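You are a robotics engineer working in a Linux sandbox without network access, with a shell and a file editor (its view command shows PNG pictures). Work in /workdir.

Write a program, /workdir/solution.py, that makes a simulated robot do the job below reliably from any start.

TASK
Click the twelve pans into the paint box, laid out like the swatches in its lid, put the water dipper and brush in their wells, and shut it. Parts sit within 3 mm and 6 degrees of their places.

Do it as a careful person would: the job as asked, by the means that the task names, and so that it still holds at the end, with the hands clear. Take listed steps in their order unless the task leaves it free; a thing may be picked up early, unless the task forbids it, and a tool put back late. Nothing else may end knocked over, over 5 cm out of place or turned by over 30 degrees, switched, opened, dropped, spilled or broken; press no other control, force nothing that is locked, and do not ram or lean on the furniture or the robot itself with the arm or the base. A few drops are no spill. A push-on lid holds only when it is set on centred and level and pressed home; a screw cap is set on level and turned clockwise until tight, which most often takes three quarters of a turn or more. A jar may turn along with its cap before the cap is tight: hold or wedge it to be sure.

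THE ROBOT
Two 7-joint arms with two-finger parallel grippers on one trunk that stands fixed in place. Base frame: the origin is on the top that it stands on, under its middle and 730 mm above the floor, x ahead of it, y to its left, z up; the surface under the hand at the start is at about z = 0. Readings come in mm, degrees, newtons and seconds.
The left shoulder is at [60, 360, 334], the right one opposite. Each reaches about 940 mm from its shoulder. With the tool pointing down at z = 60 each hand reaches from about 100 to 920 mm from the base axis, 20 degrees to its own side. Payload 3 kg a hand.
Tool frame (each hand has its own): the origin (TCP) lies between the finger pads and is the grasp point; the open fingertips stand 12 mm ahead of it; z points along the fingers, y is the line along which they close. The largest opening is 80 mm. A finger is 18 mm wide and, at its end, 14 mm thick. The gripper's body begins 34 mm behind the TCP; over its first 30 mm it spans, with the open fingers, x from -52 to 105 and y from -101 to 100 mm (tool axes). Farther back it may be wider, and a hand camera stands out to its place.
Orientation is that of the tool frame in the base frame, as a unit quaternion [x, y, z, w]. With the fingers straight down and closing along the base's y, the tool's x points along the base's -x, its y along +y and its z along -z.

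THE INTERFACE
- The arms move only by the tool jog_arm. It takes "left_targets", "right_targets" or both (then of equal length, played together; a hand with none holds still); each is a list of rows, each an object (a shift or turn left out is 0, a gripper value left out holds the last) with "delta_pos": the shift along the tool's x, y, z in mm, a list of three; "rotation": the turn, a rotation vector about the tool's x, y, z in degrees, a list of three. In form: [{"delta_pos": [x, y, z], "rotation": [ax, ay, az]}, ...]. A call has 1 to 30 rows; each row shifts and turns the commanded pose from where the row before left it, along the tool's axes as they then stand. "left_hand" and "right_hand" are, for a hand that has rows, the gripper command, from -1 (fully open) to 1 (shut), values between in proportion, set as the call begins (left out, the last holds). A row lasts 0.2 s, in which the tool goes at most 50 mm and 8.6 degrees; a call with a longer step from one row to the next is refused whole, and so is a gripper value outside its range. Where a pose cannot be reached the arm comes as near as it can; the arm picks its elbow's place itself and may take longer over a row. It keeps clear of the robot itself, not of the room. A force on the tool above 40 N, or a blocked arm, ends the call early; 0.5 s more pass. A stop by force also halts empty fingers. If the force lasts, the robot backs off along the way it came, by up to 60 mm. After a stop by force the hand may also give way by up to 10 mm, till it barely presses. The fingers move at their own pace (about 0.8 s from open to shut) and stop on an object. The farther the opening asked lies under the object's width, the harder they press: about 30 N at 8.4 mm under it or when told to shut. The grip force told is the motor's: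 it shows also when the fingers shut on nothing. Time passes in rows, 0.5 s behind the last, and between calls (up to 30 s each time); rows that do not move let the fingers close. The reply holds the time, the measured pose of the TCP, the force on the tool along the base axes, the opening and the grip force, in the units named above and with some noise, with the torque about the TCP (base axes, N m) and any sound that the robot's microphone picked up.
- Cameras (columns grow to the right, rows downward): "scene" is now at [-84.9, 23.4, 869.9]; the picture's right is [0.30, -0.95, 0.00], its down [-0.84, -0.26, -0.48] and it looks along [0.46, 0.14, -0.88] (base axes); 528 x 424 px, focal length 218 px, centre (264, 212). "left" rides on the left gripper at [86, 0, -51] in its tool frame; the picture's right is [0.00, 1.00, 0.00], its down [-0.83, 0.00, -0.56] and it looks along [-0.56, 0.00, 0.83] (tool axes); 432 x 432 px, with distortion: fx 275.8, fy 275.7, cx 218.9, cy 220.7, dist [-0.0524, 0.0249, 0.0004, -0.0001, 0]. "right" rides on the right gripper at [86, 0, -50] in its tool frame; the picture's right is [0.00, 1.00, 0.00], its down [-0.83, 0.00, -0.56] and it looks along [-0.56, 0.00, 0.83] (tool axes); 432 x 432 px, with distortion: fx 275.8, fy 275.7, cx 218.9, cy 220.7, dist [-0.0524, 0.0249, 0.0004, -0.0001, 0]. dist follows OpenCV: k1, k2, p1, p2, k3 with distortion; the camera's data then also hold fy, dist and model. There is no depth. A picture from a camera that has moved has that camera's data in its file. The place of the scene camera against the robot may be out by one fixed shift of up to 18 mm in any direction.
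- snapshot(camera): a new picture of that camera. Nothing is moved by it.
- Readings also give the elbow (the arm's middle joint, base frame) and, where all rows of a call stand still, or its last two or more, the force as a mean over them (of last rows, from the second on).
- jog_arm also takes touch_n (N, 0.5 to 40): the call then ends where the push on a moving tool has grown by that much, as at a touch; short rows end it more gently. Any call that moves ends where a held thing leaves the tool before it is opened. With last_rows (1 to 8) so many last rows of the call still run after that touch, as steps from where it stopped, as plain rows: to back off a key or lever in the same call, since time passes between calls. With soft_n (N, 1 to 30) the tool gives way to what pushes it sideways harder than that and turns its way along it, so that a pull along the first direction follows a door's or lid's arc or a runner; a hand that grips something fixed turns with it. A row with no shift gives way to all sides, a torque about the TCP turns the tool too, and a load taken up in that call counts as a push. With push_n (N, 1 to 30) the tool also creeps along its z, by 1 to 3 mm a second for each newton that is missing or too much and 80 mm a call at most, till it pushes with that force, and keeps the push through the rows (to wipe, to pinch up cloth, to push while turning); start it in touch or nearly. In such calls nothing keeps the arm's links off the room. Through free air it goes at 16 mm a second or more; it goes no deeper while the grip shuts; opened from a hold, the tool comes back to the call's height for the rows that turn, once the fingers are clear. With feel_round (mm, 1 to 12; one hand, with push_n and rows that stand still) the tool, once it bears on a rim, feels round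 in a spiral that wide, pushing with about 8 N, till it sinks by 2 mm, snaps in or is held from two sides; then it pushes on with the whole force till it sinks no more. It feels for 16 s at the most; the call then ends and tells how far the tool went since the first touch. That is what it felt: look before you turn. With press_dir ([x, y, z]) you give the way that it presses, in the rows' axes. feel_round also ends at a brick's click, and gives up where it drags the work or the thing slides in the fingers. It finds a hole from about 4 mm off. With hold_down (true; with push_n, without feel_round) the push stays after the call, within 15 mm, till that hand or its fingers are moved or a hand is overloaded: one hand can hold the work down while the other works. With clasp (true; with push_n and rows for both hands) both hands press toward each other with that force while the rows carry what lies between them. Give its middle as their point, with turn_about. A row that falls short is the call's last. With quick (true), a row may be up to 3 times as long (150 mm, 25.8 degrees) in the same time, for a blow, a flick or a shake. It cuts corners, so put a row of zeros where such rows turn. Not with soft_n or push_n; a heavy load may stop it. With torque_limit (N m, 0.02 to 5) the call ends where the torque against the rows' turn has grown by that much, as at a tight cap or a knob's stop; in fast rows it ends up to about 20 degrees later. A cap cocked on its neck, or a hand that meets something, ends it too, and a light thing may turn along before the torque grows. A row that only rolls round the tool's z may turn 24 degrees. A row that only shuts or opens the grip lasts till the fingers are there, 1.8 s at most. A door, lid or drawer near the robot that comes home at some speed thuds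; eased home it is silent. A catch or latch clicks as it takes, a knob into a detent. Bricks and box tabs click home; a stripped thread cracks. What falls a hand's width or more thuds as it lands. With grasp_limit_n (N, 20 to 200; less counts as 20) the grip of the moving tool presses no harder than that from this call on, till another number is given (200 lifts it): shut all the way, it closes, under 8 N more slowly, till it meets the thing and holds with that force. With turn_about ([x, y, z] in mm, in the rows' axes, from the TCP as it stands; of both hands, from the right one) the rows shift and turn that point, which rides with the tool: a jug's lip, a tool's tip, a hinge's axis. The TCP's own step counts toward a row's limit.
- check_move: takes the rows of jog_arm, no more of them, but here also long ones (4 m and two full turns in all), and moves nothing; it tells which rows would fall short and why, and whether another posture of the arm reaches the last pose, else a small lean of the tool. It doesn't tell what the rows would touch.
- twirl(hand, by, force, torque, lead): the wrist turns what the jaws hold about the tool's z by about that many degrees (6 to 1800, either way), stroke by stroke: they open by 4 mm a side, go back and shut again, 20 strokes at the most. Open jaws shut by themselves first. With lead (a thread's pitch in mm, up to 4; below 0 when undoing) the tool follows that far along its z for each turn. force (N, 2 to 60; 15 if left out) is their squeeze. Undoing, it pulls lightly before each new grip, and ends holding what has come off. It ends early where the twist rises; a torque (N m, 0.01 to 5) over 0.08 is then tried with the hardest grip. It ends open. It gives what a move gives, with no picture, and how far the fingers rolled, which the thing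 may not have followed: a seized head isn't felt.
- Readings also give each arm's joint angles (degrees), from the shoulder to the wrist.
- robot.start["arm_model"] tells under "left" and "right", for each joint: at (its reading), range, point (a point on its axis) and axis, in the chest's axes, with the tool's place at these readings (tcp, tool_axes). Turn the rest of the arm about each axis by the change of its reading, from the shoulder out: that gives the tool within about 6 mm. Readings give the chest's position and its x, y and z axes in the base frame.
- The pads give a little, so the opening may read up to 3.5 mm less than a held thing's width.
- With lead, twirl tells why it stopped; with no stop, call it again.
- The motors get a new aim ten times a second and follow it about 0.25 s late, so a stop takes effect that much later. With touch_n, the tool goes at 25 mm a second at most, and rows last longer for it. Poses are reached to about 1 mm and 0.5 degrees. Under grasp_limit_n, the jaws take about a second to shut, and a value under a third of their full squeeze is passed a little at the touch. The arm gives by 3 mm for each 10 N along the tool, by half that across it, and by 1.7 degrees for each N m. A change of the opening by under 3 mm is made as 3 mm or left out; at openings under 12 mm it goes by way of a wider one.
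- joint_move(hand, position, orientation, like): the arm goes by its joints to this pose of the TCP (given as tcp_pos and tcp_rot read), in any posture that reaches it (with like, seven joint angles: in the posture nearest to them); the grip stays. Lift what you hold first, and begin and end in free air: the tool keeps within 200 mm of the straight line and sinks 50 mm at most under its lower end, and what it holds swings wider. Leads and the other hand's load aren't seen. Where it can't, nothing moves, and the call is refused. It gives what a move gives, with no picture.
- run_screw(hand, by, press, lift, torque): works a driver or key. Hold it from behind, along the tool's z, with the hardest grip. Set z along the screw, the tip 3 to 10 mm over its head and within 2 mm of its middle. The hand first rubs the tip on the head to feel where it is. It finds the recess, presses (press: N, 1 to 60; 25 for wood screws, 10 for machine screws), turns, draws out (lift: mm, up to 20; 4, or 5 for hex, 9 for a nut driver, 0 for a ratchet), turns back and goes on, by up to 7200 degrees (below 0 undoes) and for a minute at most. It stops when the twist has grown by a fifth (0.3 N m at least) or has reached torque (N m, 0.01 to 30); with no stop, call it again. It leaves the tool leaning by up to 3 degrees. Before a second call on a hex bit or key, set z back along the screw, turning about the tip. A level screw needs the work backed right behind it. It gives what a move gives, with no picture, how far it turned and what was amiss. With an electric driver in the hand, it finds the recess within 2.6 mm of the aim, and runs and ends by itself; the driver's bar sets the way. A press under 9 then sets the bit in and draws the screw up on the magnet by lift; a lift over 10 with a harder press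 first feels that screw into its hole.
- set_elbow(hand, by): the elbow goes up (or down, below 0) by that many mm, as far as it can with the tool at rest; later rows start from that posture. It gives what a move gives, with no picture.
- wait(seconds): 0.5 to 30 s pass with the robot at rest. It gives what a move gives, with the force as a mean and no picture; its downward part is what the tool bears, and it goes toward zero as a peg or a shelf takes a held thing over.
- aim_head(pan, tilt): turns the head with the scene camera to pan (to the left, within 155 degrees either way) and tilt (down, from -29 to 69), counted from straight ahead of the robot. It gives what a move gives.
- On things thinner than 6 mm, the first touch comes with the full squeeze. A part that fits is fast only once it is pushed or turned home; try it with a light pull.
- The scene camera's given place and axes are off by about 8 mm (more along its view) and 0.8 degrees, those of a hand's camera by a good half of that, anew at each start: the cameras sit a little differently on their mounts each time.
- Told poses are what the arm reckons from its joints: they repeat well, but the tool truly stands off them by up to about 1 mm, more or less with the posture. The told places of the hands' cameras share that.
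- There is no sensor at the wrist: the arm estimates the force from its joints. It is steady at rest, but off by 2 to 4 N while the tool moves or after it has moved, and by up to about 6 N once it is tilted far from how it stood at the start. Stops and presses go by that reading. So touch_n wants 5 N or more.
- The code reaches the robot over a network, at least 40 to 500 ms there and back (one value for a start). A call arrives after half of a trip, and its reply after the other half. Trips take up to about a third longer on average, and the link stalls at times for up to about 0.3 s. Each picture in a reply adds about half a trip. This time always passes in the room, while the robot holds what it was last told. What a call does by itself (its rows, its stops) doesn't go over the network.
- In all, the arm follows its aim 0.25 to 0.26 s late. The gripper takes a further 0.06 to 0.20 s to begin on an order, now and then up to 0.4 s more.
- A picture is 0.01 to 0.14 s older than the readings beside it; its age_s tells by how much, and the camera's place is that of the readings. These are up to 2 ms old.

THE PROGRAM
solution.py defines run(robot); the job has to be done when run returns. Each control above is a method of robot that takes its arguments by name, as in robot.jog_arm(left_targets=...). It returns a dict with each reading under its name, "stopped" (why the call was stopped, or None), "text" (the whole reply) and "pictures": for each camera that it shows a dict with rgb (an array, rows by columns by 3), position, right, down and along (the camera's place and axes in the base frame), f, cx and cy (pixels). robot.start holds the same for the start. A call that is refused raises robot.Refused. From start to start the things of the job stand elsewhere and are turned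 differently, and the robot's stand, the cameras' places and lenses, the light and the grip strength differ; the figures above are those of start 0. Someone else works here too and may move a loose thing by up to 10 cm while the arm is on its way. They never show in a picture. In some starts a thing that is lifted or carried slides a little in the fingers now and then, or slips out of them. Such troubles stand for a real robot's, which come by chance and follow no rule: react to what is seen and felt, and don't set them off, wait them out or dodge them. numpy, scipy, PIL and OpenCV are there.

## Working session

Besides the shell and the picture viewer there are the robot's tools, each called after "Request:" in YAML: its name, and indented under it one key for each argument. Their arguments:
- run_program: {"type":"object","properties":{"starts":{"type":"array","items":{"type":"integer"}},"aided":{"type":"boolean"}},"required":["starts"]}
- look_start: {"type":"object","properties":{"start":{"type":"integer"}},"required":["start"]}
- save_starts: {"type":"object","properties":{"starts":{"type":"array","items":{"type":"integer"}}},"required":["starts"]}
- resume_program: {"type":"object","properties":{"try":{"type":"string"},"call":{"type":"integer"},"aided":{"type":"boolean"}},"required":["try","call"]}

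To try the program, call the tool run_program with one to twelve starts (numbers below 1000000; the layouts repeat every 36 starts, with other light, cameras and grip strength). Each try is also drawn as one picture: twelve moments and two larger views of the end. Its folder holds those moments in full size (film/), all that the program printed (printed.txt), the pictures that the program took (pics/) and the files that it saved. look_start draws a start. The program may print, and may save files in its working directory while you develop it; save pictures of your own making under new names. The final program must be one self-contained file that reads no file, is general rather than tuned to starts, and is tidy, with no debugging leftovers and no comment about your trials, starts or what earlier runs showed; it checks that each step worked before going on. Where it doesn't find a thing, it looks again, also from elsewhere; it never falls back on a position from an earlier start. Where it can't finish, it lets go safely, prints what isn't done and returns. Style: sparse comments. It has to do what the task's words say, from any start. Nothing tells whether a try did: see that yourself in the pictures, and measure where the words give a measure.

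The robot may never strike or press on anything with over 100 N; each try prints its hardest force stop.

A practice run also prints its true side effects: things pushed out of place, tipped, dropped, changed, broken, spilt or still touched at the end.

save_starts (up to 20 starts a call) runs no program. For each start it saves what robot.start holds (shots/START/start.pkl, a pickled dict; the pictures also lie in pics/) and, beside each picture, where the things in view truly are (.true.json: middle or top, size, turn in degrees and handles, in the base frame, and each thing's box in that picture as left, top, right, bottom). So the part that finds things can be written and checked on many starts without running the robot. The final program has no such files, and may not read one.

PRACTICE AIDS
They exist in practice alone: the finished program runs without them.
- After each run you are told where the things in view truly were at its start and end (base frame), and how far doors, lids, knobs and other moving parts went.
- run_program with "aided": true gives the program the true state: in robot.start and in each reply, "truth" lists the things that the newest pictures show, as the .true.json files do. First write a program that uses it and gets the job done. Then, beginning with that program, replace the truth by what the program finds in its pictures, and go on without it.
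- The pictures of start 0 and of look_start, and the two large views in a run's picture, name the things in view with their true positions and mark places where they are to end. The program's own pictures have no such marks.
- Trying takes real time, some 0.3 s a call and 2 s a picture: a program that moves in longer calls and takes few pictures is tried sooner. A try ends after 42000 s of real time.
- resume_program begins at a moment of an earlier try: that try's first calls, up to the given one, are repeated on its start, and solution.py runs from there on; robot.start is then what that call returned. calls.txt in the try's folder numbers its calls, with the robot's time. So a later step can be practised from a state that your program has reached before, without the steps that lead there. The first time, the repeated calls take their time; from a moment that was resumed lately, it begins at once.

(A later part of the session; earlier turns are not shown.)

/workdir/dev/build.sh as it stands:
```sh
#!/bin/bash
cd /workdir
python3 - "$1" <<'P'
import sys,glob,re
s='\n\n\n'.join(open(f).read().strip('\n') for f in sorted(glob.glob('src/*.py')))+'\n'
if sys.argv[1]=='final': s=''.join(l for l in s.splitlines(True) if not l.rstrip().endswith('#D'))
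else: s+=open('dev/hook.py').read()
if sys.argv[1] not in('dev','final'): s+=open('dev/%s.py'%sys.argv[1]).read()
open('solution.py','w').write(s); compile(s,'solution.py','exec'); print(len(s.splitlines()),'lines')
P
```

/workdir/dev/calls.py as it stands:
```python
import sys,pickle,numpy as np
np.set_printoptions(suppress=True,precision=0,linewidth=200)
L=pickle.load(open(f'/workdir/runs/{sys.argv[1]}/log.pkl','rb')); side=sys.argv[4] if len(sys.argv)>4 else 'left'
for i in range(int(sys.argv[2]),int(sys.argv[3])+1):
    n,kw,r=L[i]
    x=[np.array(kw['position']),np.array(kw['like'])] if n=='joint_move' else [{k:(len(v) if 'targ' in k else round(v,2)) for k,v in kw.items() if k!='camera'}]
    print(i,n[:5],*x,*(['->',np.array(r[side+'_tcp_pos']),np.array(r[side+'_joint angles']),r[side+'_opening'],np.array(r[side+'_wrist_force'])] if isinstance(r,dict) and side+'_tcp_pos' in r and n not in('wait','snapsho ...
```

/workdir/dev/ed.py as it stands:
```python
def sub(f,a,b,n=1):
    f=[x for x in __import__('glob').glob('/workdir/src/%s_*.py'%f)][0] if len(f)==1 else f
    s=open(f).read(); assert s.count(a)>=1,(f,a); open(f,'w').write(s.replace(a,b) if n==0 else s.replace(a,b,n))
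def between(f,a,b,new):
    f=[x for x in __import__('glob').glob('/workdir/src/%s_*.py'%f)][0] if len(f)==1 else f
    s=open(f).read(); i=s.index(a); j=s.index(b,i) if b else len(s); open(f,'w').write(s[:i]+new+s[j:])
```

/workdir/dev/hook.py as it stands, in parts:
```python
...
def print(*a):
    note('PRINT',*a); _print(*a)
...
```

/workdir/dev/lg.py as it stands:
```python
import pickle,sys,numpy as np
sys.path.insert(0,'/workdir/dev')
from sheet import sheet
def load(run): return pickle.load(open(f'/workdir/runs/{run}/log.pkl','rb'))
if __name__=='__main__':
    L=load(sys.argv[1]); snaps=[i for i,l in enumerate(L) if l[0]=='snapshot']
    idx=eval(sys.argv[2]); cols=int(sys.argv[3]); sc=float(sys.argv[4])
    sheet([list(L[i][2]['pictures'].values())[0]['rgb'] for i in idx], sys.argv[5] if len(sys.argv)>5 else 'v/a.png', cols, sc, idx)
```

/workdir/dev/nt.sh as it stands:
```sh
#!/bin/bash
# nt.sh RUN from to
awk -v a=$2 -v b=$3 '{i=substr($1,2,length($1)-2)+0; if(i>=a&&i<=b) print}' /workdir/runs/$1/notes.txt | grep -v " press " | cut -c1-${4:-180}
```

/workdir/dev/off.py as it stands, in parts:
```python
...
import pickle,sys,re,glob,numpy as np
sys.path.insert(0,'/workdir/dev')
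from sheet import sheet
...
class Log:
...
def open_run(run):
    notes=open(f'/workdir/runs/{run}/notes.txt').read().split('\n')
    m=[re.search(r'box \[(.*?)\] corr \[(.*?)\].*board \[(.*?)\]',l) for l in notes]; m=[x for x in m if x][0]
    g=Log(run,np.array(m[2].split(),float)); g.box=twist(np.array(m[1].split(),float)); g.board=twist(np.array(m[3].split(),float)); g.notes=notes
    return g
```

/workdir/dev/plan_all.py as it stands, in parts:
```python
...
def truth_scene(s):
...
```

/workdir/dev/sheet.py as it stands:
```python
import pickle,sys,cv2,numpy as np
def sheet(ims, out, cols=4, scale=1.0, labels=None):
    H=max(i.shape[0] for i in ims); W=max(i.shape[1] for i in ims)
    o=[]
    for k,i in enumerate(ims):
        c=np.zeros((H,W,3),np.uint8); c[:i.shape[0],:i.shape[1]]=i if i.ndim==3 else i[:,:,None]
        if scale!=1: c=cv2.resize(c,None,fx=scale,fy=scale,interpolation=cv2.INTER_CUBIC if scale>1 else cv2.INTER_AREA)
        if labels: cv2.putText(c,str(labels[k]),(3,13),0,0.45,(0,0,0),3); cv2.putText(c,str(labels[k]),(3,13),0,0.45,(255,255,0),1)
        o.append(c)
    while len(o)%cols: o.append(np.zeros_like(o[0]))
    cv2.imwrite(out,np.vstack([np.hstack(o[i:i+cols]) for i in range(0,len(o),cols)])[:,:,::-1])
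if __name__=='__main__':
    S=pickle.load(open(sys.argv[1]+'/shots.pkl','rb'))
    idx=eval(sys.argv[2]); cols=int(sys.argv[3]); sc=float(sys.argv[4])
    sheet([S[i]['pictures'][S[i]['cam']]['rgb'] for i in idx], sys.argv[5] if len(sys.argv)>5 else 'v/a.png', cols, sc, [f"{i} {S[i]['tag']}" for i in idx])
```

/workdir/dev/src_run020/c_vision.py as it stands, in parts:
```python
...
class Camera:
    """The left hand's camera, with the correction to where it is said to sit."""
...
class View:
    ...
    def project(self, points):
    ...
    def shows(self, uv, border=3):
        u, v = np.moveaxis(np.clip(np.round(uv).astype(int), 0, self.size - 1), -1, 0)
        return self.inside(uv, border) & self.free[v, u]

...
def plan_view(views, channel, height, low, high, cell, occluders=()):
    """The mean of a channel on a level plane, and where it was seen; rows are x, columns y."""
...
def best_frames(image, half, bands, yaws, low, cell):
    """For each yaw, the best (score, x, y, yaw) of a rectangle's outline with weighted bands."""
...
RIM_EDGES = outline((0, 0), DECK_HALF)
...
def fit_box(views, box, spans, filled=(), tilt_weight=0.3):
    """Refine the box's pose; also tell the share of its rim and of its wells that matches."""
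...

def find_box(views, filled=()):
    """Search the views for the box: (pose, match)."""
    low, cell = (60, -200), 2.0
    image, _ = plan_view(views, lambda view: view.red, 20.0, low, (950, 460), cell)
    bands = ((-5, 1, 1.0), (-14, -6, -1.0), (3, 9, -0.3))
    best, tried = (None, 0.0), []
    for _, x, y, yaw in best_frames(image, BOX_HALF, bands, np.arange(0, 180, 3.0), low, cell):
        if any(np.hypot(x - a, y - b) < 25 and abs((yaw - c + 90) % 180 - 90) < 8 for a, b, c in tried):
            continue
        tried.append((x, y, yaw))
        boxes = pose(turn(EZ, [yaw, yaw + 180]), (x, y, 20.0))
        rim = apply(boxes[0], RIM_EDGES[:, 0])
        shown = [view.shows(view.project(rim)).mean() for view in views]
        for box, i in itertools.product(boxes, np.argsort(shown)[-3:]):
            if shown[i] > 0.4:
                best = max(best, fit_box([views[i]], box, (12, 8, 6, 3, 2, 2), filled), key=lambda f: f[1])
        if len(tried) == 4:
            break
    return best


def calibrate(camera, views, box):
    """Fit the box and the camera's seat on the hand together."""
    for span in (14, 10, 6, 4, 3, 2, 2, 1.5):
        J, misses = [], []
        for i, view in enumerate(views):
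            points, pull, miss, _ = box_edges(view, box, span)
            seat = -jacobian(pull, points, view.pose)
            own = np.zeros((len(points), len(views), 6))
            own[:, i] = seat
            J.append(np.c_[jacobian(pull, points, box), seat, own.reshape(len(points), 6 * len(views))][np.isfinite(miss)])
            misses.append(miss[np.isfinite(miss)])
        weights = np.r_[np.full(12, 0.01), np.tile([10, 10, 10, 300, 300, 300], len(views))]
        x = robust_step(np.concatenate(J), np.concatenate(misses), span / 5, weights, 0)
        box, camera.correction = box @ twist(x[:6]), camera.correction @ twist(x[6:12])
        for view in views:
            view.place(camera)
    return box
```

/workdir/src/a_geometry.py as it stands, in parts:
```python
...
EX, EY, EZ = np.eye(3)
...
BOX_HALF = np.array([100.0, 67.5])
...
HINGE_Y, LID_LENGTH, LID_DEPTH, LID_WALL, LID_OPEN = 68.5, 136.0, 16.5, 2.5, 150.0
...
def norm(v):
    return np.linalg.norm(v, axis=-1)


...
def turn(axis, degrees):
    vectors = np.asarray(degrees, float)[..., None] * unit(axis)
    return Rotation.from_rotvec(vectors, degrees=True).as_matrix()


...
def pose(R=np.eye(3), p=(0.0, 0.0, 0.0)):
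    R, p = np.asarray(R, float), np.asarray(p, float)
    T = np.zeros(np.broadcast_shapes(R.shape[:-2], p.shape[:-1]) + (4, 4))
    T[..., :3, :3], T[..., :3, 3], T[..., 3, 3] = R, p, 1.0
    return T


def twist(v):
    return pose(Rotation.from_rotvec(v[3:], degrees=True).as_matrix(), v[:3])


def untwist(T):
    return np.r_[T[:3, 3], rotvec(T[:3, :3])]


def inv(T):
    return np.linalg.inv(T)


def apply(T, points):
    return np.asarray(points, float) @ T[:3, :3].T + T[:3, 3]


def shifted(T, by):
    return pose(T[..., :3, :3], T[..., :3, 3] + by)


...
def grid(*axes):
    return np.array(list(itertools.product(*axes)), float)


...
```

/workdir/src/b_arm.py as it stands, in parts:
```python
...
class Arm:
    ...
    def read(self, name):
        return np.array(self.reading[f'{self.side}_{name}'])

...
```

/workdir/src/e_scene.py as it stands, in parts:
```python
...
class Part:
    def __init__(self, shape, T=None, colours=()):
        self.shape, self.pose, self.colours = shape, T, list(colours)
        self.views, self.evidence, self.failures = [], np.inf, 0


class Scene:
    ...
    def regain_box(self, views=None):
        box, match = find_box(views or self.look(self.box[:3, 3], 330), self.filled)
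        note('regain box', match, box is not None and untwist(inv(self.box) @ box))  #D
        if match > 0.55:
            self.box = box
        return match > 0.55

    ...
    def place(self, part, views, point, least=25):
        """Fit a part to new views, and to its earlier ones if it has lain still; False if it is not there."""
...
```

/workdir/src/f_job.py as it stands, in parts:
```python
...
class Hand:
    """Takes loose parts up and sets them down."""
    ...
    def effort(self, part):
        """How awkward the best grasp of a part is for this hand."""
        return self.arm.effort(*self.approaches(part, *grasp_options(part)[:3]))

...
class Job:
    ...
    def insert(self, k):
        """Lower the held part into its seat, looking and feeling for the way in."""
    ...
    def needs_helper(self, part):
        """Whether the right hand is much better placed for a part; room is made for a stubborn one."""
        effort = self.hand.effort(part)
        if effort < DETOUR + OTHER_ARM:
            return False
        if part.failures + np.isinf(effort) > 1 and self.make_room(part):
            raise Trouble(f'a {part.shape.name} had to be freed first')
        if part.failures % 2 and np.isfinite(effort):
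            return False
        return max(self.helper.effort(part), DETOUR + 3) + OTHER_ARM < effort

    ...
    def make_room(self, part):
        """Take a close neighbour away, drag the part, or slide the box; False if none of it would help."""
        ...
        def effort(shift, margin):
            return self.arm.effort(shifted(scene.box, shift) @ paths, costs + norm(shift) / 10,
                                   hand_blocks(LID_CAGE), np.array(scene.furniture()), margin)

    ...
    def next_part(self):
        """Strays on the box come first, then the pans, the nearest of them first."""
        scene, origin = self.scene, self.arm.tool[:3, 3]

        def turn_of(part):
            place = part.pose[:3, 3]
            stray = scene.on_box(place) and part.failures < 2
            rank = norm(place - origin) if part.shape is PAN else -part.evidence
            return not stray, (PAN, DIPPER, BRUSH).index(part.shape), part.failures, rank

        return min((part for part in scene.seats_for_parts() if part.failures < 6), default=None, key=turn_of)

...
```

View /workdir/v/a.png

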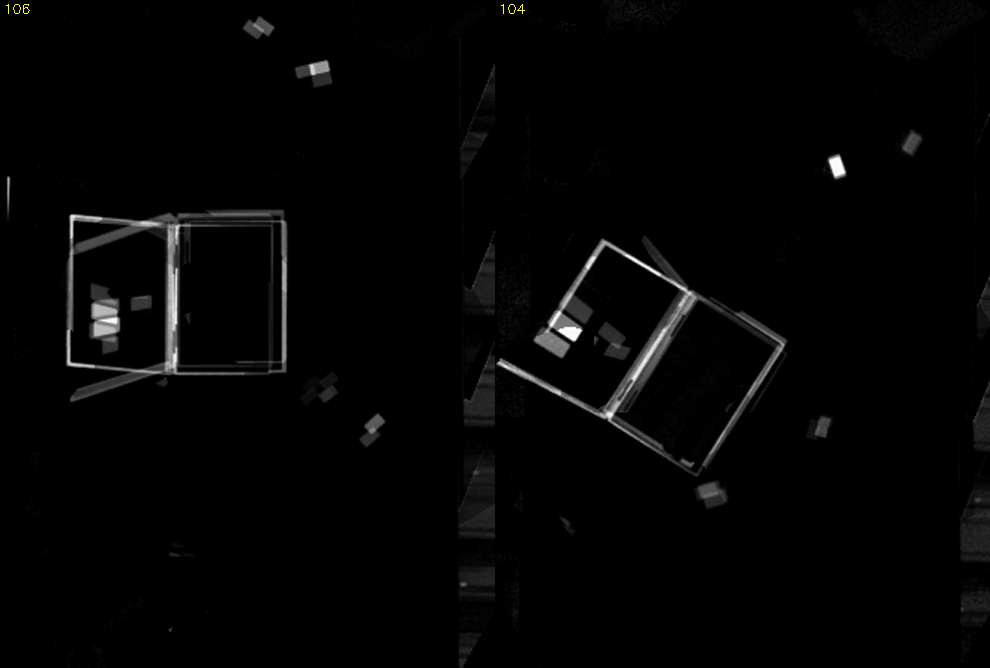

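```bash
cd /workdir && grep -ho 'corr \[[^]]*\]' runs/*/notes.txt | sort -u | tr -d '[]' | cut -c5- | python3 -c "
import sys,numpy as np
a=np.array([l.split() for l in sys.stdin],float); a=np.unique(a.round(0),axis=0,return_index=True)[1].tolist() and a[np.unique((a[:,:3]/1.5).round(0),axis=0,return_index=True)[1]]; print(len(a),a.std(0),np.abs(a).max(0))"; nproc; ls runs/*/log.pkl | wc -l
```

```text
50 [3.24482589 2.88558709 5.51961267 0.26654388 0.28165255 0.27260293] [ 7.8   6.89 12.28  0.63  0.75  0.75]
2
30
```

```bash
cd /workdir && cat > /tmp/e2.py <<'EOF'
import sys; sys.path.insert(0,'/workdir/dev')
from ed import *
between('c', "def find_box(views, filled=()):", "def calibrate(", '''def find_box(views, filled=()):
    """Search the views for the box: (pose, match). The plainest red frame may be its own or its lid's."""
    low, cell, best = (60, -260), 2.0, (None, 0.0)
    bands = ((-5, 1, 1.0), (-14, -6, -1.0), (3, 9, -0.3))
    for height, view in itertools.product((20.0, 0.0, 40.0), views):
        image, _ = plan_view([view], lambda view: view.red, height, low, (950, 460), cell)
        _, x, y, yaw = best_frames(image, BOX_HALF, bands, np.arange(0, 180, 3.0), low, cell)[0]
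        for flip, aside in grid((0, 180), (0, LID_LENGTH)):
            box = pose(turn(EZ, yaw + flip), (x, y, height)) @ pose(p=-aside * EY)
            if view.shows(view.project(apply(box, RIM_EDGES[:, 0]))).mean() > 0.4:
                best = max(best, fit_box([view], box, (20, 12, 8, 6, 3, 2, 2), filled), key=lambda fit: fit[1])
        if best[1] > 0.9:
            break
    return best


''')
sub('c', "for span in (14, 10, 6, 4, 3, 2, 2, 1.5):", "for span in (45, 30, 20, 14, 10, 6, 4, 3, 2, 2, 1.5):")
EOF
python3 /tmp/e2.py
cat > dev/cal_eval.py <<'EOF'
import sys,os,time; sys.path.insert(0,'/workdir/dev')
from off import *
rng=np.random.default_rng(int(sys.argv[3]) if len(sys.argv)>3 else 0); K=float(sys.argv[2])
def views(g,idx,C,E):
    cam=Camera(g.robot,g.arm); cam.mounts=[m@C@inv(E) for m in g.cam.mounts]; out=[]
    for i in idx:
        v=g.view(i); v.told=v.told@C@inv(E); v.place(cam); out.append(v)
    return cam,out
for d in sorted(glob.glob('/workdir/runs/%s*'%sys.argv[1])):
    if not os.path.exists(d+'/log.pkl') or 'corr' not in open(d+'/notes.txt').read(): continue
    run=d.split('/')[-1]; g=open_run(run); C=g.cam.correction; out=[]
    for rep in range(3):
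        E=twist(rng.choice([-1,1],6)*np.array([3.2,3.2,6.4,.3,.3,.3])*K*rng.uniform(0.5,1,6))
        cam,V=views(g,g.snaps[:14],C,E); t=time.time()
        box,m=find_box(V[:8]); t=time.time()-t
        if box is None or m<0.5: out.append('NOBOX %.2f %s'%(m,untwist(E)[:3].round())); continue
        b=calibrate(cam,V[8:],box); e=norm(untwist(inv(b)@g.box))
        out.append('%.2f %.1fs e%.2f'%(m,t,e)+(' BAD %s'%untwist(E)[:3].round() if e>0.3 else ''))
    print(run,' | '.join(out))
EOF
(python3 dev/cal_eval.py 024 4 > /tmp/c1.txt &  python3 dev/cal_eval.py 025 4 > /tmp/c2.txt; wait); cat /tmp/c1.txt /tmp/c2.txt
```

```text
024_start61 0.88 4.6s e0.00 | 0.88 4.8s e0.00 | 0.89 3.9s e0.00
024_start62 0.95 2.5s e0.01 | 0.95 1.0s e0.01 | 0.95 1.1s e0.01
024_start63 0.91 1.2s e0.01 | 0.91 1.5s e0.01 | 0.94 2.3s e0.01
024_start65 0.94 1.1s e0.01 | 0.94 4.1s e0.01 | 0.94 1.2s e0.01
024_start66 0.95 0.5s e0.01 | 0.96 2.6s e0.01 | 0.96 2.7s e0.01
024_start67 0.94 1.0s e0.00 | 0.92 0.6s e0.00 | 0.94 0.5s e0.00
024_start68 0.91 2.6s e0.01 | 0.91 1.2s e0.01 | 0.91 1.1s e0.01
024_start69 0.91 0.4s e0.01 | 0.92 3.3s e0.01 | 0.93 3.5s e0.01
024_start70 0.95 1.1s e0.00 | 0.96 1.3s e0.00 | 0.96 1.2s e0.00
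024_start92 0.93 0.6s e0.01 | 0.96 1.0s e0.01 | 0.96 4.0s e0.01
025_start100 0.96 4.2s e0.01 | 0.96 1.2s e0.01 | 0.96 1.0s e0.01
025_start101 0.95 1.1s e0.01 | 0.80 3.9s e0.01 | 0.95 1.0s e0.01
025_start102 0.93 0.5s e0.01 | 0.94 1.1s e0.01 | 0.94 1.2s e0.01
025_start103 0.94 1.2s e0.01 | 0.93 4.2s e0.01 | 0.94 1.1s e0.01
025_start105 0.92 3.3s e0.01 | 0.91 0.3s e0.01 | 0.91 2.2s e0.01
025_start107 0.96 1.0s e0.00 | 0.96 0.7s e0.00 | 0.96 0.5s e0.00
025_start108 0.90 1.9s e0.01 | 0.90 3.3s e0.01 | 0.90 0.5s e0.01
025_start109 0.95 4.2s e0.01 | 0.95 4.2s e0.01 | 0.94 4.0s e0.01
025_start128 0.87 4.8s e0.00 | 0.87 4.6s e0.01 | 0.87 4.1s e0.01
025_start98 0.95 0.5s e0.01 | 0.93 2.4s e0.01 | 0.93 0.5s e0.01
```

```bash
cd /workdir && grep -H "regain box" runs/02[2-5]*/notes.txt | cut -c1-150; cat > /tmp/f2.py <<'EOF'
import sys,os; sys.path.insert(0,'/workdir/dev')
from off import *
g=Log('025_start106'); b,m=find_box([g.view(i) for i in g.snaps[:8]]); print(untwist(b),m)
g=Log('025_start104'); b,m=find_box([g.view(i) for i in g.snaps[:8]]); print(untwist(b),m)
V=[g.view(i) for i in (59,62,65,68,73,78)]; b=calibrate(g.cam,V,b); print(untwist(b),untwist(g.cam.correction),[round(fit_box([v],b,())[1],2) for v in V])
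for d in sorted(glob.glob('/workdir/runs/02*')):
    if not os.path.exists(d+'/log.pkl'): continue
    N=open(d+'/notes.txt').read()
    if 'regain box' not in N: continue
    g=open_run(d.split('/')[-1]); filled=set()
    for l in g.notes:
        m=re.match(r'\[(\d+)\]\s+seated (\d+)',l)
        if m: filled.add(int(m[2]))
        if 'regain box' in l:
            i=max(j for j in g.snaps if j<=int(l[1:l.index(']')])); b,m=find_box([g.view(i)],filled); print(d[-11:],l[:30],len(filled),untwist(b),'%.2f'%m)
# filled boxes, seen from the inspection view
for d in sorted(glob.glob('/workdir/runs/025*'))[:6]:
    if 'corr' not in open(d+'/notes.txt').read(): continue
    g=open_run(d.split('/')[-1]); b,m=find_box([g.view(g.snaps[-1])],set(range(14))); print(d[-8:],untwist(b),'%.2f'%m)
EOF
python3 /tmp/f2.py
```

```text
runs/023_start38/notes.txt:[185] regain box 0.66 [ 1.25  0.36 -4.78  2.97  0.94  0.75]
[ 457.07  100.11    8.11    0.54   -0.92 -179.94] 0.9512195121951219
[570.45  62.02  32.63  -0.96   0.16 147.6 ] 0.9642857142857143
[556.15  66.36  21.89  -0.05   0.06 147.67] [-10.27   3.14  12.46   0.06  -0.96  -0.06] [np.float64(0.96), np.float64(0.96), np.float64(0.96), np.float64(0.95), np.float64(0.95), np.float64(0.96)]
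start100 [550.18  99.52  21.6    0.21   0.29 179.92] 0.94
start101 [450.45 100.03  22.27   0.06  -0.01 179.98] 0.94
start102 [ 529.87  149.05   21.87   -0.2    -0.26 -167.47] 0.95
start103 [551.23  99.22  21.79  -0.12   0.03 179.82] 0.92
start105 [ 440.76  186.3    21.39    0.17   -1.7  -167.07] 0.91
```

```bash
cd /workdir && for r in 108 105; do echo == $r; grep -E "STOW|grasp|DRAG|dragged|PRINT|set down|DRAW|regain|BLOCKED|gripped" runs/025_start$r/notes.txt | cut -c1-110 | awk '/PRINT|DRAG|FETCH|BLOCK|DRAW|regain/{if(p)print p; print; p=""; n=2; next} n>0{print; n--; next} {p=$0}' ; done
```

```text
== 108
[87] STOW pan 1 0.00 [199.33 102.4   14.01] 5 t 130.50
[90] grasp left FETCH [   1.81    0.      9.26   -0.   -165.     -0.  ] cost 13.81 lean 15.01 [ 51.5   3.2   8
[96]   gripped 29.30 30.00 [0.19 0.59 0.47]
[99] set down [240.    57.    14.54] lean 15.00 tilt 0.12
[222] STOW pan 2 0.00 [221.73 334.27   6.27] 2 t 297.50
[222] PRINT Trying again: no way to take hold of a pan.
[230] STOW pan 7 0.00 [615.44 199.54   5.94] 5 t 314.90
[234] grasp left direct [  0.   0.  12. 180.  -0.   0.] cost 0.00 lean 0.01 [  6.4  31.4   9.1 120.3  -9.7  28
[407] STOW pan 6 0.00 [113.42  97.05  14.59] 4 t 537.80
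[409] grasp left FETCH [  -0.      4.95    9.95  100.84 -100.84   41.77] cost 17.68 lean 45.00 [ 56.1  16.1   
[415]   gripped 18.30 19.00 [-0.37 -0.32 -0.47]
[418] set down [240.    57.    14.55] lean 45.00 tilt 0.29
[460] STOW pan 4 0.15 [ 84.77 191.99   9.37] 2 t 604.00
[510] PRINT Trying again: no way to take hold of a pan.
[519] STOW pan 2 0.00 [221.72 334.32   6.13] 3 t 656.60
[526] DRAW BOX [ 27.58 -23.14   0.  ] 3
[549] PRINT Trying again: a pan had to be freed first.
[558] STOW pan 4 0.00 [ 84.92 192.03   9.34] 4 t 711.40
[560] grasp left FETCH [ -8.05  -0.89  -4.17  76.93  16.4  155.99] cost 39.34 lean 37.50 [ 83.3   7.4   1.1 16
[566]   gripped 30.50 32.05 [-0.05 -0.34 -0.23]
[569] set down [240.    27.    18.67] lean 45.00 tilt 82.56
[578] STOW pan 4 0.00 [240.37  27.32  17.52] 5 t 740.80
[580] grasp left FETCH [ -6.47   0.     2.68 149.66  -0.   100.  ] cost 17.25 lean 22.49 [  40.7   12.5   14.2
[586]   gripped 29.40 30.00 [-0.24  0.3   0.34]
[590] set down [270.   27.   17.7] lean 45.00 tilt 22.66
[634] STOW pan 2 0.00 [221.74 334.31   6.11] 4 t 814.20
[640] DRAW BOX [ 33.83 -12.31   0.  ] 3
[663] PRINT Trying again: a pan had to be freed first.
[672] STOW pan 2 0.00 [221.78 334.44   6.08] 5 t 867.20
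[678] DRAW BOX [ 33.83 -12.31   0.  ] 3
[697] PRINT Trying again: a pan had to be freed first.
[781] STOW pan 2 0.00 [221.63 334.6    6.2 ] 10 t 1083.50
[784] DRAG pan [221.63 334.6    6.2 ] [27.71 16.    0.  ] lean 40.00 gain 12.98
[787]   dragged [27.16 15.9  -0.1 ] [-3.3 -1.7 10.1]
[789] PRINT Trying again: a pan had to be freed first.
[830] STOW pan 2 0.00 [249.83 351.27   6.  ] 2 t 1169.20
[834] grasp left FETCH [   4.26    0.     10.55   -0.   -142.5    -0.  ] cost 16.07 lean 37.50 [  3.5   7.5 -1
[840]   gripped 29.40 30.00 [0.19 0.34 0.19]
[845] set down [300.    87.    14.77] lean 39.00 tilt 1.53
[926]   gripped 11.80 12.50 [-0.16  0.21  0.11]
[958] PRINT The paint box is filled and shut.
[958] PRINT cpu 218 s, wall 1283 s, 959 calls, 134 pictures
== 105
[244] STOW pan 6 0.00 [209.62 167.66  14.26] 4 t 349.80
[246] grasp left FETCH [ -4.21   0.    10.16 176.54  -0.    35.12] cost 15.08 lean 22.50 [ 53.6   3.2  -1.3 16
[252]   gripped 29.00 30.00 [0.58 0.2  0.33]
[255] set down [242.    55.    14.82] lean 21.00 tilt 1.57
[303] STOW pan 3 0.00 [639.55  93.66  14.36] 2 t 429.60
[305] grasp left FETCH [   1.81    0.      9.26   -0.   -165.     -0.  ] cost 13.80 lean 15.00 [ 26.2  36.7  -
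[311]   gripped 29.00 30.00 [ 0.15  0.08 -0.12]
[314] set down [692.    85.    14.51] lean 15.00 tilt 0.04
[363] STOW pan 1 0.00 [210.43 249.27   6.09] 4 t 508.50
[365] grasp left FETCH [ -4.26  -0.    10.55 170.45  -0.    57.86] cost 16.07 lean 37.50 [ 43.3   8.4   3.2 16
[371]   gripped 29.30 30.00 [-0.29  0.21 -0.05]
[374] set down [242.    55.    14.76] lean 39.00 tilt 1.31
[486] STOW pan 2 0.00 [141.24 207.83   5.82] 6 t 680.70
[490] grasp left FETCH [ -4.26  -0.    10.55 170.45  -0.    57.86] cost 16.07 lean 37.51 [ 65.3   6.2  11.4 16
[496]   gripped 29.30 30.00 [-0.46  0.21 -0.2 ]
[500] set down [242.   55.   14.8] lean 39.00 tilt 1.67
[545] STOW pan 4 0.00 [ 74.79 145.59  14.41] 4 t 761.50
[547] grasp left FETCH [ -4.95  -0.     9.95 166.3   -0.    68.88] cost 16.18 lean 44.99 [ 57.3   8.7   0.6 16
[553]   gripped 29.30 30.00 [-0.24 -0.35 -0.1 ]
[556] set down [242.    55.    14.56] lean 45.00 tilt 0.33
[715] STOW pan 4 0.00 [434.35 141.23  26.09] 6 t 1100.00
[715] PRINT Trying again: no way to take hold of a pan.
[729] STOW pan 4 0.00 [434.26 140.85  26.38] 9 t 1135.20
[731] grasp left direct [  0.   0.  12.   0. 180.   0.] cost 6.00 lean 1.09 [   8.8   13.1   18.7  150.   -11.
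[734] PRINT Trying again: the pan does not lie as it did.
[748] STOW pan 4 0.00 [434.42 140.41  26.72] 12 t 1166.60
[750] grasp left direct [  0.   0.  12.   0. 180.   0.] cost 21.14 lean 1.14 [   6.3   13.2   21.1  149.8  -12
[756]   gripped 29.70 30.00 [ 0.17  0.36 -0.03]
[762] PRINT Trying again: the pan has slid in the fingers.
[766] set down [242.    55.    15.01] lean -3.00 tilt 2.88
[781] STOW pan 4 0.00 [242.22  54.94  14.5 ] 13 t 1214.10
[866]   gripped 11.70 12.50 [-0.19 -0.12  0.51]
[900] PRINT The paint box is filled and shut.
[900] PRINT cpu 257 s, wall 1345 s, 901 calls, 134 pictures
```

```bash
cd /workdir && dev/nt.sh 025_start105 560 766 130 | grep -v "place " | head -70
```

```text
[565] STOW pan 4 0.00 [242.2   55.12  14.5 ] 5 t 788.60
[567] grasp left direct [  0.   0.  12. 180.  -0.   0.] cost 0.00 lean 0.00 [ 60.4   6.9  -1.  163.2   0.9   9.9  28.6]
[570]   hover [ 0.06  0.   -0.19  0.   -0.05  0.  ] 0.91 [242.15  55.14  14.3 ]
[573]   gripped 28.80 30.00 [-0.5  -0.4   0.74]
[580]   track box [ 0.31 -0.23  0.03  0.07 -0.02  0.02] 0.86
[580]   held [   0.34    0.    -12.99    0.09    0.05 -179.98] slide [0.01 0.07 0.26] [-0.    0.48  0.04] [ 54.04  54.04 -11.78]
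[586]   above [0.8  0.17 0.21] [ 0.12 -0.16 -0.13]
[587]   touch [0.15 0.29 0.51] [1.4 1.  0.8]
[594]   top 4.75 
[598]   track box [-0.18 -0.07  0.13  0.04  0.02  0.02] 0.85
[598]   seated 4 [-0.87 -0.36  0.64 -2.42 -0.74 -2.17] [59.96  0.63]
[623] tray [506. 157.  27.] 121 0.54; [506. 157.  27.] 117 0.53; [524. 161.  33.] 107 0.38; [434. 140.  27.] 97 0.36; [434. 140.  
[634] tray [472. 116.  24.] 90 0.24; [479. 118.  25.] 88 0.21; [436. 108.  24.] 84 0.20; [450. 111.  25.] 80 0.20; [426. 105.  24.
[637]   track box [ 0.26  0.02  0.07 -0.05 -0.15  0.05] 0.83
[702] tray [434. 141.  26.] 203 0.71; [434. 141.  26.] 203 0.71; [434. 141.  26.] 202 0.71; [434. 141.  26.] 202 0.71; [504. 155. 
[715] STOW pan 4 0.00 [434.35 141.23  26.09] 6 t 1100.00
[715] PRINT Trying again: no way to take hold of a pan.
[720]   track box [-0.13 -0.1  -0.04 -0.03 -0.04  0.01] 0.84
[729] STOW pan 4 0.00 [434.26 140.85  26.38] 9 t 1135.20
[731] grasp left direct [  0.   0.  12.   0. 180.   0.] cost 6.00 lean 1.09 [   8.8   13.1   18.7  150.   -11.2   17.1 -129.2]
[734]   hover [-0.05  0.81  0.39 -0.08  0.01  0.36] 0.54 [434.49 140.08  26.78]
[734] PRINT Trying again: the pan does not lie as it did.
[739]   track box [ 0.15  0.32  0.11  0.03 -0.08 -0.01] 0.72
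[748] STOW pan 4 0.00 [434.42 140.41  26.72] 12 t 1166.60
[750] grasp left direct [  0.   0.  12.   0. 180.   0.] cost 21.14 lean 1.14 [   6.3   13.2   21.1  149.8  -12.3   17.5 -127.5]
[753]   hover [-0.02 -0.22 -0.62 -0.06  0.01  0.04] 0.63 [434.39 140.62  26.09]
[756]   gripped 29.70 30.00 [ 0.17  0.36 -0.03]
[762]   track box [ 0.74  0.21 -0.65 -0.14  0.17 -0.02] 0.91
[762]   held [  0.26   0.   -12.01  -0.17   0.12   0.01] slide [-0.   -0.17 -0.21] [ 0.03  0.01 -0.29] [11.8  12.28  7.04]
[762] PRINT Trying again: the pan has slid in the fingers.
[766] set down [242.    55.    15.01] lean -3.00 tilt 2.88
```

```bash
cd /workdir && python3 dev/calls.py 025_start105 580 598 | cut -c1-220; grep -h "  top" runs/02[45]*/notes.txt | awk '{printf "%.0f\n", $3*2}' | sort -n | uniq -c | awk '{printf "%s:%s ", $2/2, $1}'; python3 dev/lg.py 025_start105 '[580,598,715,734,762]' 5 0.75 v/a.png
```

```text
580 snaps {}
581 jog_a {'left_targets': 4} -> [434. 141.  44.] [ 32.  19.  -1. 149.   5.  11.  39.] 28.6 [ 1. -0.  1.]
582 jog_a {'left_targets': 2} -> [434. 141.  44.] [ 32.  19.  -1. 149.   5.  11.  39.] 28.6 [-0.  0. -1.]
583 jog_a {'left_targets': 2} -> [435. 140.  44.] [ 32.  19.  -1. 149.   5.  11.  39.] 28.6 [1. 1. 1.]
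584 jog_a {'left_targets': 2} -> [435. 141.  44.] [ 32.  19.  -1. 149.   5.  11.  39.] 28.6 [1. 1. 0.]
585 jog_a {'left_targets': 2} -> [435. 141.  44.] [ 32.  19.  -1. 149.   5.  11.  39.] 28.6 [ 3. -1.  0.]
586 jog_a {'left_targets': 2} -> [434. 140.  44.] [ 32.  19.  -1. 149.   5.  11.  39.] 28.6 [2. 0. 0.]
587 jog_a {'left_targets': 9, 'touch_n': 6} -> [434. 140.  37.] [ 32.  20.  -1. 148.   6.  10.  39.] 28.6 [1. 1. 1.]
588 jog_a {'left_targets': 2, 'left_hand': 0.16} -> [434. 140.  37.] [ 32.  20.  -1. 148.   6.  10.  39.] 33.7 [1. 1. 1.]
589 jog_a {'left_targets': 2} -> [434. 140.  53.] [ 32.  17.  -1. 149.   5.  13.  39.] 33.7 [-0. -1.  1.]
590 jog_a {'left_targets': 1} -> [434. 140.  52.] [ 32.  17.  -1. 149.   5.  13.  39.] 33.7 [ 0. -1.  1.]
591 jog_a {'left_targets': 2, 'left_hand': 1.0} -> [434. 140.  52.] [ 33.  17.  -2. 149.   4.  13.  40.] 0.0 [ 2. -0. -1.]
592 jog_a {'left_targets': 1} -> [434. 140.  47.] [ 33.  18.  -2. 149.   5.  13.  40.] 0.0 [ 0. -1.  2.]
593 jog_a {'left_targets': 7, 'touch_n': 6} -> [434. 140.  47.] [ 33.  18.  -2. 149.   5.  13.  40.] 0.0 [1. 0. 2.]
594 jog_a {'left_targets': 6, 'touch_n': 6} -> [434. 140.  47.] [ 33.  18.  -2. 149.   5.  13.  40.] 0.0 [ 1.  0. -0.]
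595 jog_a {'left_targets': 2} -> [434. 142.  72.] [ 32.  13.  -2. 150.   4.  16.  40.] 0.0 [ 0. -0. -0.]
596 jog_a {'left_targets': 2, 'left_hand': -1.0} -> [435. 142.  72.] [ 32.  14.  -1. 150.   5.  16.  39.] 79.6 [0. 0. 0.]
597 wait {'seconds': 0.5}
598 snaps {}
-3.5:2 -1:2 -0.5:9 0:5 0:7 0.5:21 1:36 1.5:152 2:29 5:1 
```

View /workdir/v/a.png

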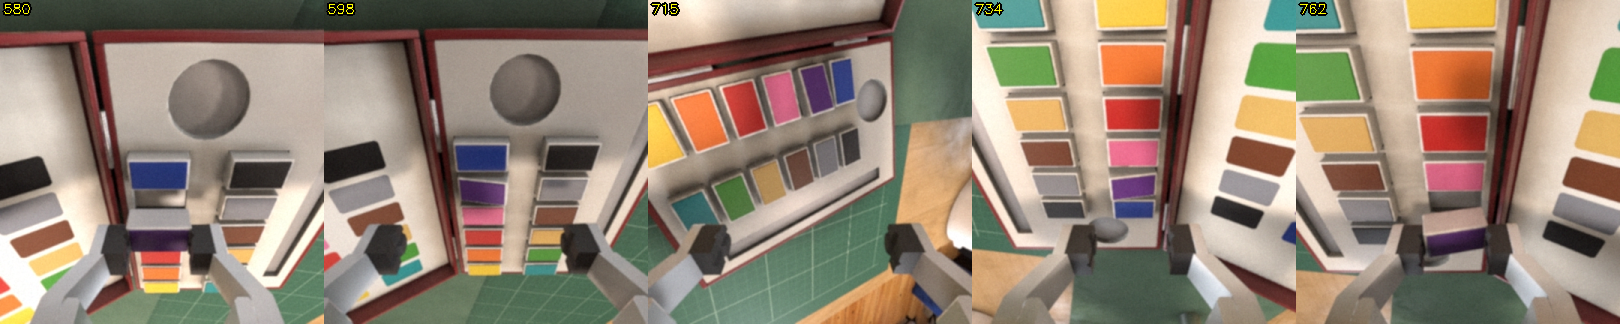

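```bash
cd /workdir && cat dev/plan_all2.py; ls -d runs/*_start0 runs/*_start36 runs/*_start72 2>/dev/null | tail -3; grep -hE "STOW pan 2|DRAG|DRAW|PRINT|grasp right" runs/02*_start0/notes.txt | cut -c1-120; python3 dev/lg.py 025_start108 '[222,519,634,781,830]' 5 0.75 v/a.png
```

```text
import sys; sys.path.insert(0,'/workdir/dev')
from plan_all import *
for s in eval(sys.argv[1]):
    sc=truth_scene(s); out=[]; t0=time.time()
    H=[Hand(sc,sc.arm),Hand(sc,Arm(sc.arm.robot,'right',sc.obstacles))]
    for p in sorted(sc.parts,key=lambda p:((PAN,DIPPER,BRUSH).index(p.shape),norm(p.pose[:3,3]-sc.box[:3,3]))):
        G,O,C,D=grasp_options(p); txt=''
        for h in H:
            t1=time.time(); r=next(h.arm.choices(*h.approaches(p,G,O,C)),None)
            if r is None: txt+=' %s:none'%h.arm.side[0]; continue
            if r[0]<DETOUR+12 and h is H[0] and abs(r[2][4])<110: break
            txt+=' %s:%.0f c%.0f l%.0f q%.0f,%.0f %.0fs'%(h.arm.side[0],r[0]-DETOUR,C[r[1]]-DETOUR,angle_between((p.pose@G[r[1]])[:3,2],-EZ),r[2][4],r[2][5],time.time()-t1)
        if txt: out.append('%s %s t%d%s'%(p.name[:6],p.pose[:2,3].round().astype(int),p.tilt,txt))
        sc.parts.remove(p)
    print(s,'%.0fs'%(time.time()-t0),' | '.join(out))
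runs/015_start0
runs/016_start0
runs/019_start0grep: runs/02*_start0/notes.txt: No such file or directory
```

View /workdir/runs/025_start108/film.png

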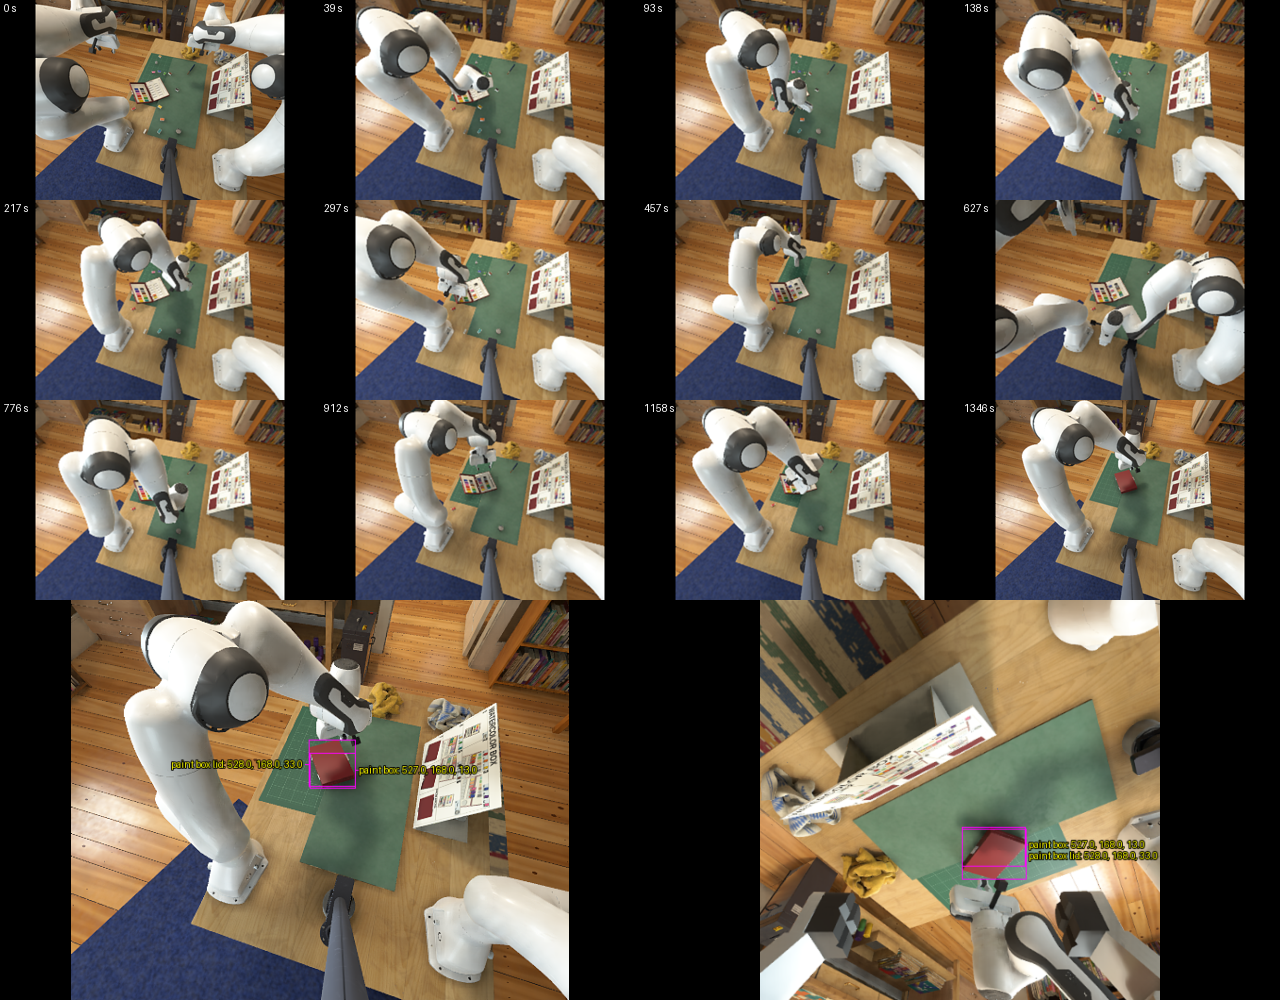

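```bash
cd /workdir && cat > /tmp/f3.py <<'EOF'
import sys; sys.path.insert(0,'/workdir/dev')
from plan_all import *
sc=truth_scene(0); g=open_run('025_start108'); sc.box=g.box; sc.board=g.board
sc.parts=[p for p in sc.parts if p.name[:3] in('red','wat')]; p=[p for p in sc.parts if p.name[:3]=='red'][0]
h=Hand(sc,sc.arm)
for d in ((0,0),(27.6,-23),(61,-35),(95,-48)):
    sc.box=shifted(g.box,(*d,0)); print(d,h.effort(p))
EOF
python3 /tmp/f3.py; python3 dev/calls.py 025_start108 461 510 | cut -c1-200 | awk 'NR<16 || NR>44'
```

```text
(0, 0) inf
(27.6, -23) inf
(61, -35) 22.425722726151896
(95, -48) 19.21790483551216
461 joint [350. 360. 560.] [  1. -44.  -0. 124.  -0. 100. -60.] -> [350. 361. 560.] [  2. -44.  -1. 124.  -1. 100. -59.] 79.9 [ 1. -0.  0.]
462 joint [ 87. 198.  61.] [  43.   41.   43.  117.  -37.   45. -137.]
463 joint [461. -60. 325.] [ 21.  -2.  22. 121. -18.  72. -69.] -> [350. 361. 560.] [  2. -44.  -1. 124.  -1. 100. -59.] 79.9 [ 0. -0. -0.]
464 joint [ 87. 198.  61.] [  43.   41.   43.  117.  -37.   45. -137.]
465 joint [333. 109. 174.] [  33.   20.   32.  119.  -28.   59. -103.] -> [350. 361. 560.] [  2. -44.  -1. 124.  -1. 100. -59.] 79.9 [ 0. -0.  0.]
466 joint [ 87. 198.  61.] [  43.   41.   43.  117.  -37.   45. -137.]
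467 joint [221. 167. 109.] [  38.   30.   38.  118.  -32.   52. -120.] -> [350. 361. 560.] [  2. -44.  -1. 124.  -1. 100. -59.] 79.9 [-1. -1.  0.]
468 joint [ 87. 198.  61.] [  43.   41.   43.  117.  -37.   45. -137.]
469 joint [ 87. 198.  61.] [  43.   41.   43.  117.  -37.   45. -137.]
470 joint [ 88. 204.  61.] [  44.   42.   43.  116.  -37.   46. -137.]
471 joint [ 86. 199.  60.] [ 47.  39.  40. 117. -35.  45.  31.]
472 joint [155. 187.  84.] [ 42.  35.  39. 117. -34.  48. -44.] -> [350. 361. 560.] [  2. -44.  -1. 124.  -1. 100. -59.] 79.9 [-0. -1.  1.]
473 joint [ 86. 199.  60.] [ 47.  39.  40. 117. -35.  45.  31.]
474 joint [121. 194.  71.] [ 45.  37.  39. 117. -34.  46.  -7.]
475 joint [139. 191.  77.] [ 44.  36.  39. 117. -34.  47. -26.]
505 check {'right_targets': 2}
506 jog_a {'right_targets': 2} -> [350. 360. 560.] [  2. -44.  -1. 124.  -1. 100. -59.] 79.9 [-1. -1.  1.]
507 check {'right_targets': 2}
508 jog_a {'right_targets': 1} -> [351. 361. 560.] [  2. -44.  -1. 124.  -1. 100. -59.] 79.9 [-1. -1.  1.]
509 jog_a {'right_targets': 2, 'right_hand': -1.0} -> [351. 361. 560.] [  2. -44.  -1. 124.  -1. 100. -59.] 79.9 [-1. -1.  1.]
510 joint [ 350. -360.  560.] [ -0. -44.   0. 124.   0. 100. -60.] -> [350. 360. 560.] [  2. -44.  -1. 124.  -1. 100. -59.] 79.9 [-0.  0.  1.]
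```

```bash
cd /workdir && cat > /tmp/e3.py <<'EOF'
import sys; sys.path.insert(0,'/workdir/dev')
from ed import *
sub('f', '''        if part.failures + np.isinf(effort) > 1 and self.make_room(part):
            raise Trouble''', '''        stubborn = part.failures > 0 if np.isinf(effort) else part.failures > 1 and not part.freed
        part.freed = stubborn and self.make_room(part)
        if part.freed:
            raise Trouble''')
sub('e', "self.views, self.evidence, self.failures = [], np.inf, 0", "self.views, self.evidence, self.failures, self.freed = [], np.inf, 0, False")
sub('f', "if part.failures < 6)", "if part.failures < 8)")
EOF
python3 /tmp/e3.py; dev/build.sh dev; df -h /workdir | tail -1; du -sh runs
```

```text
2001 lines
/dev/vda        252G  3.9G   78G   5% /
2.4G	runs
```

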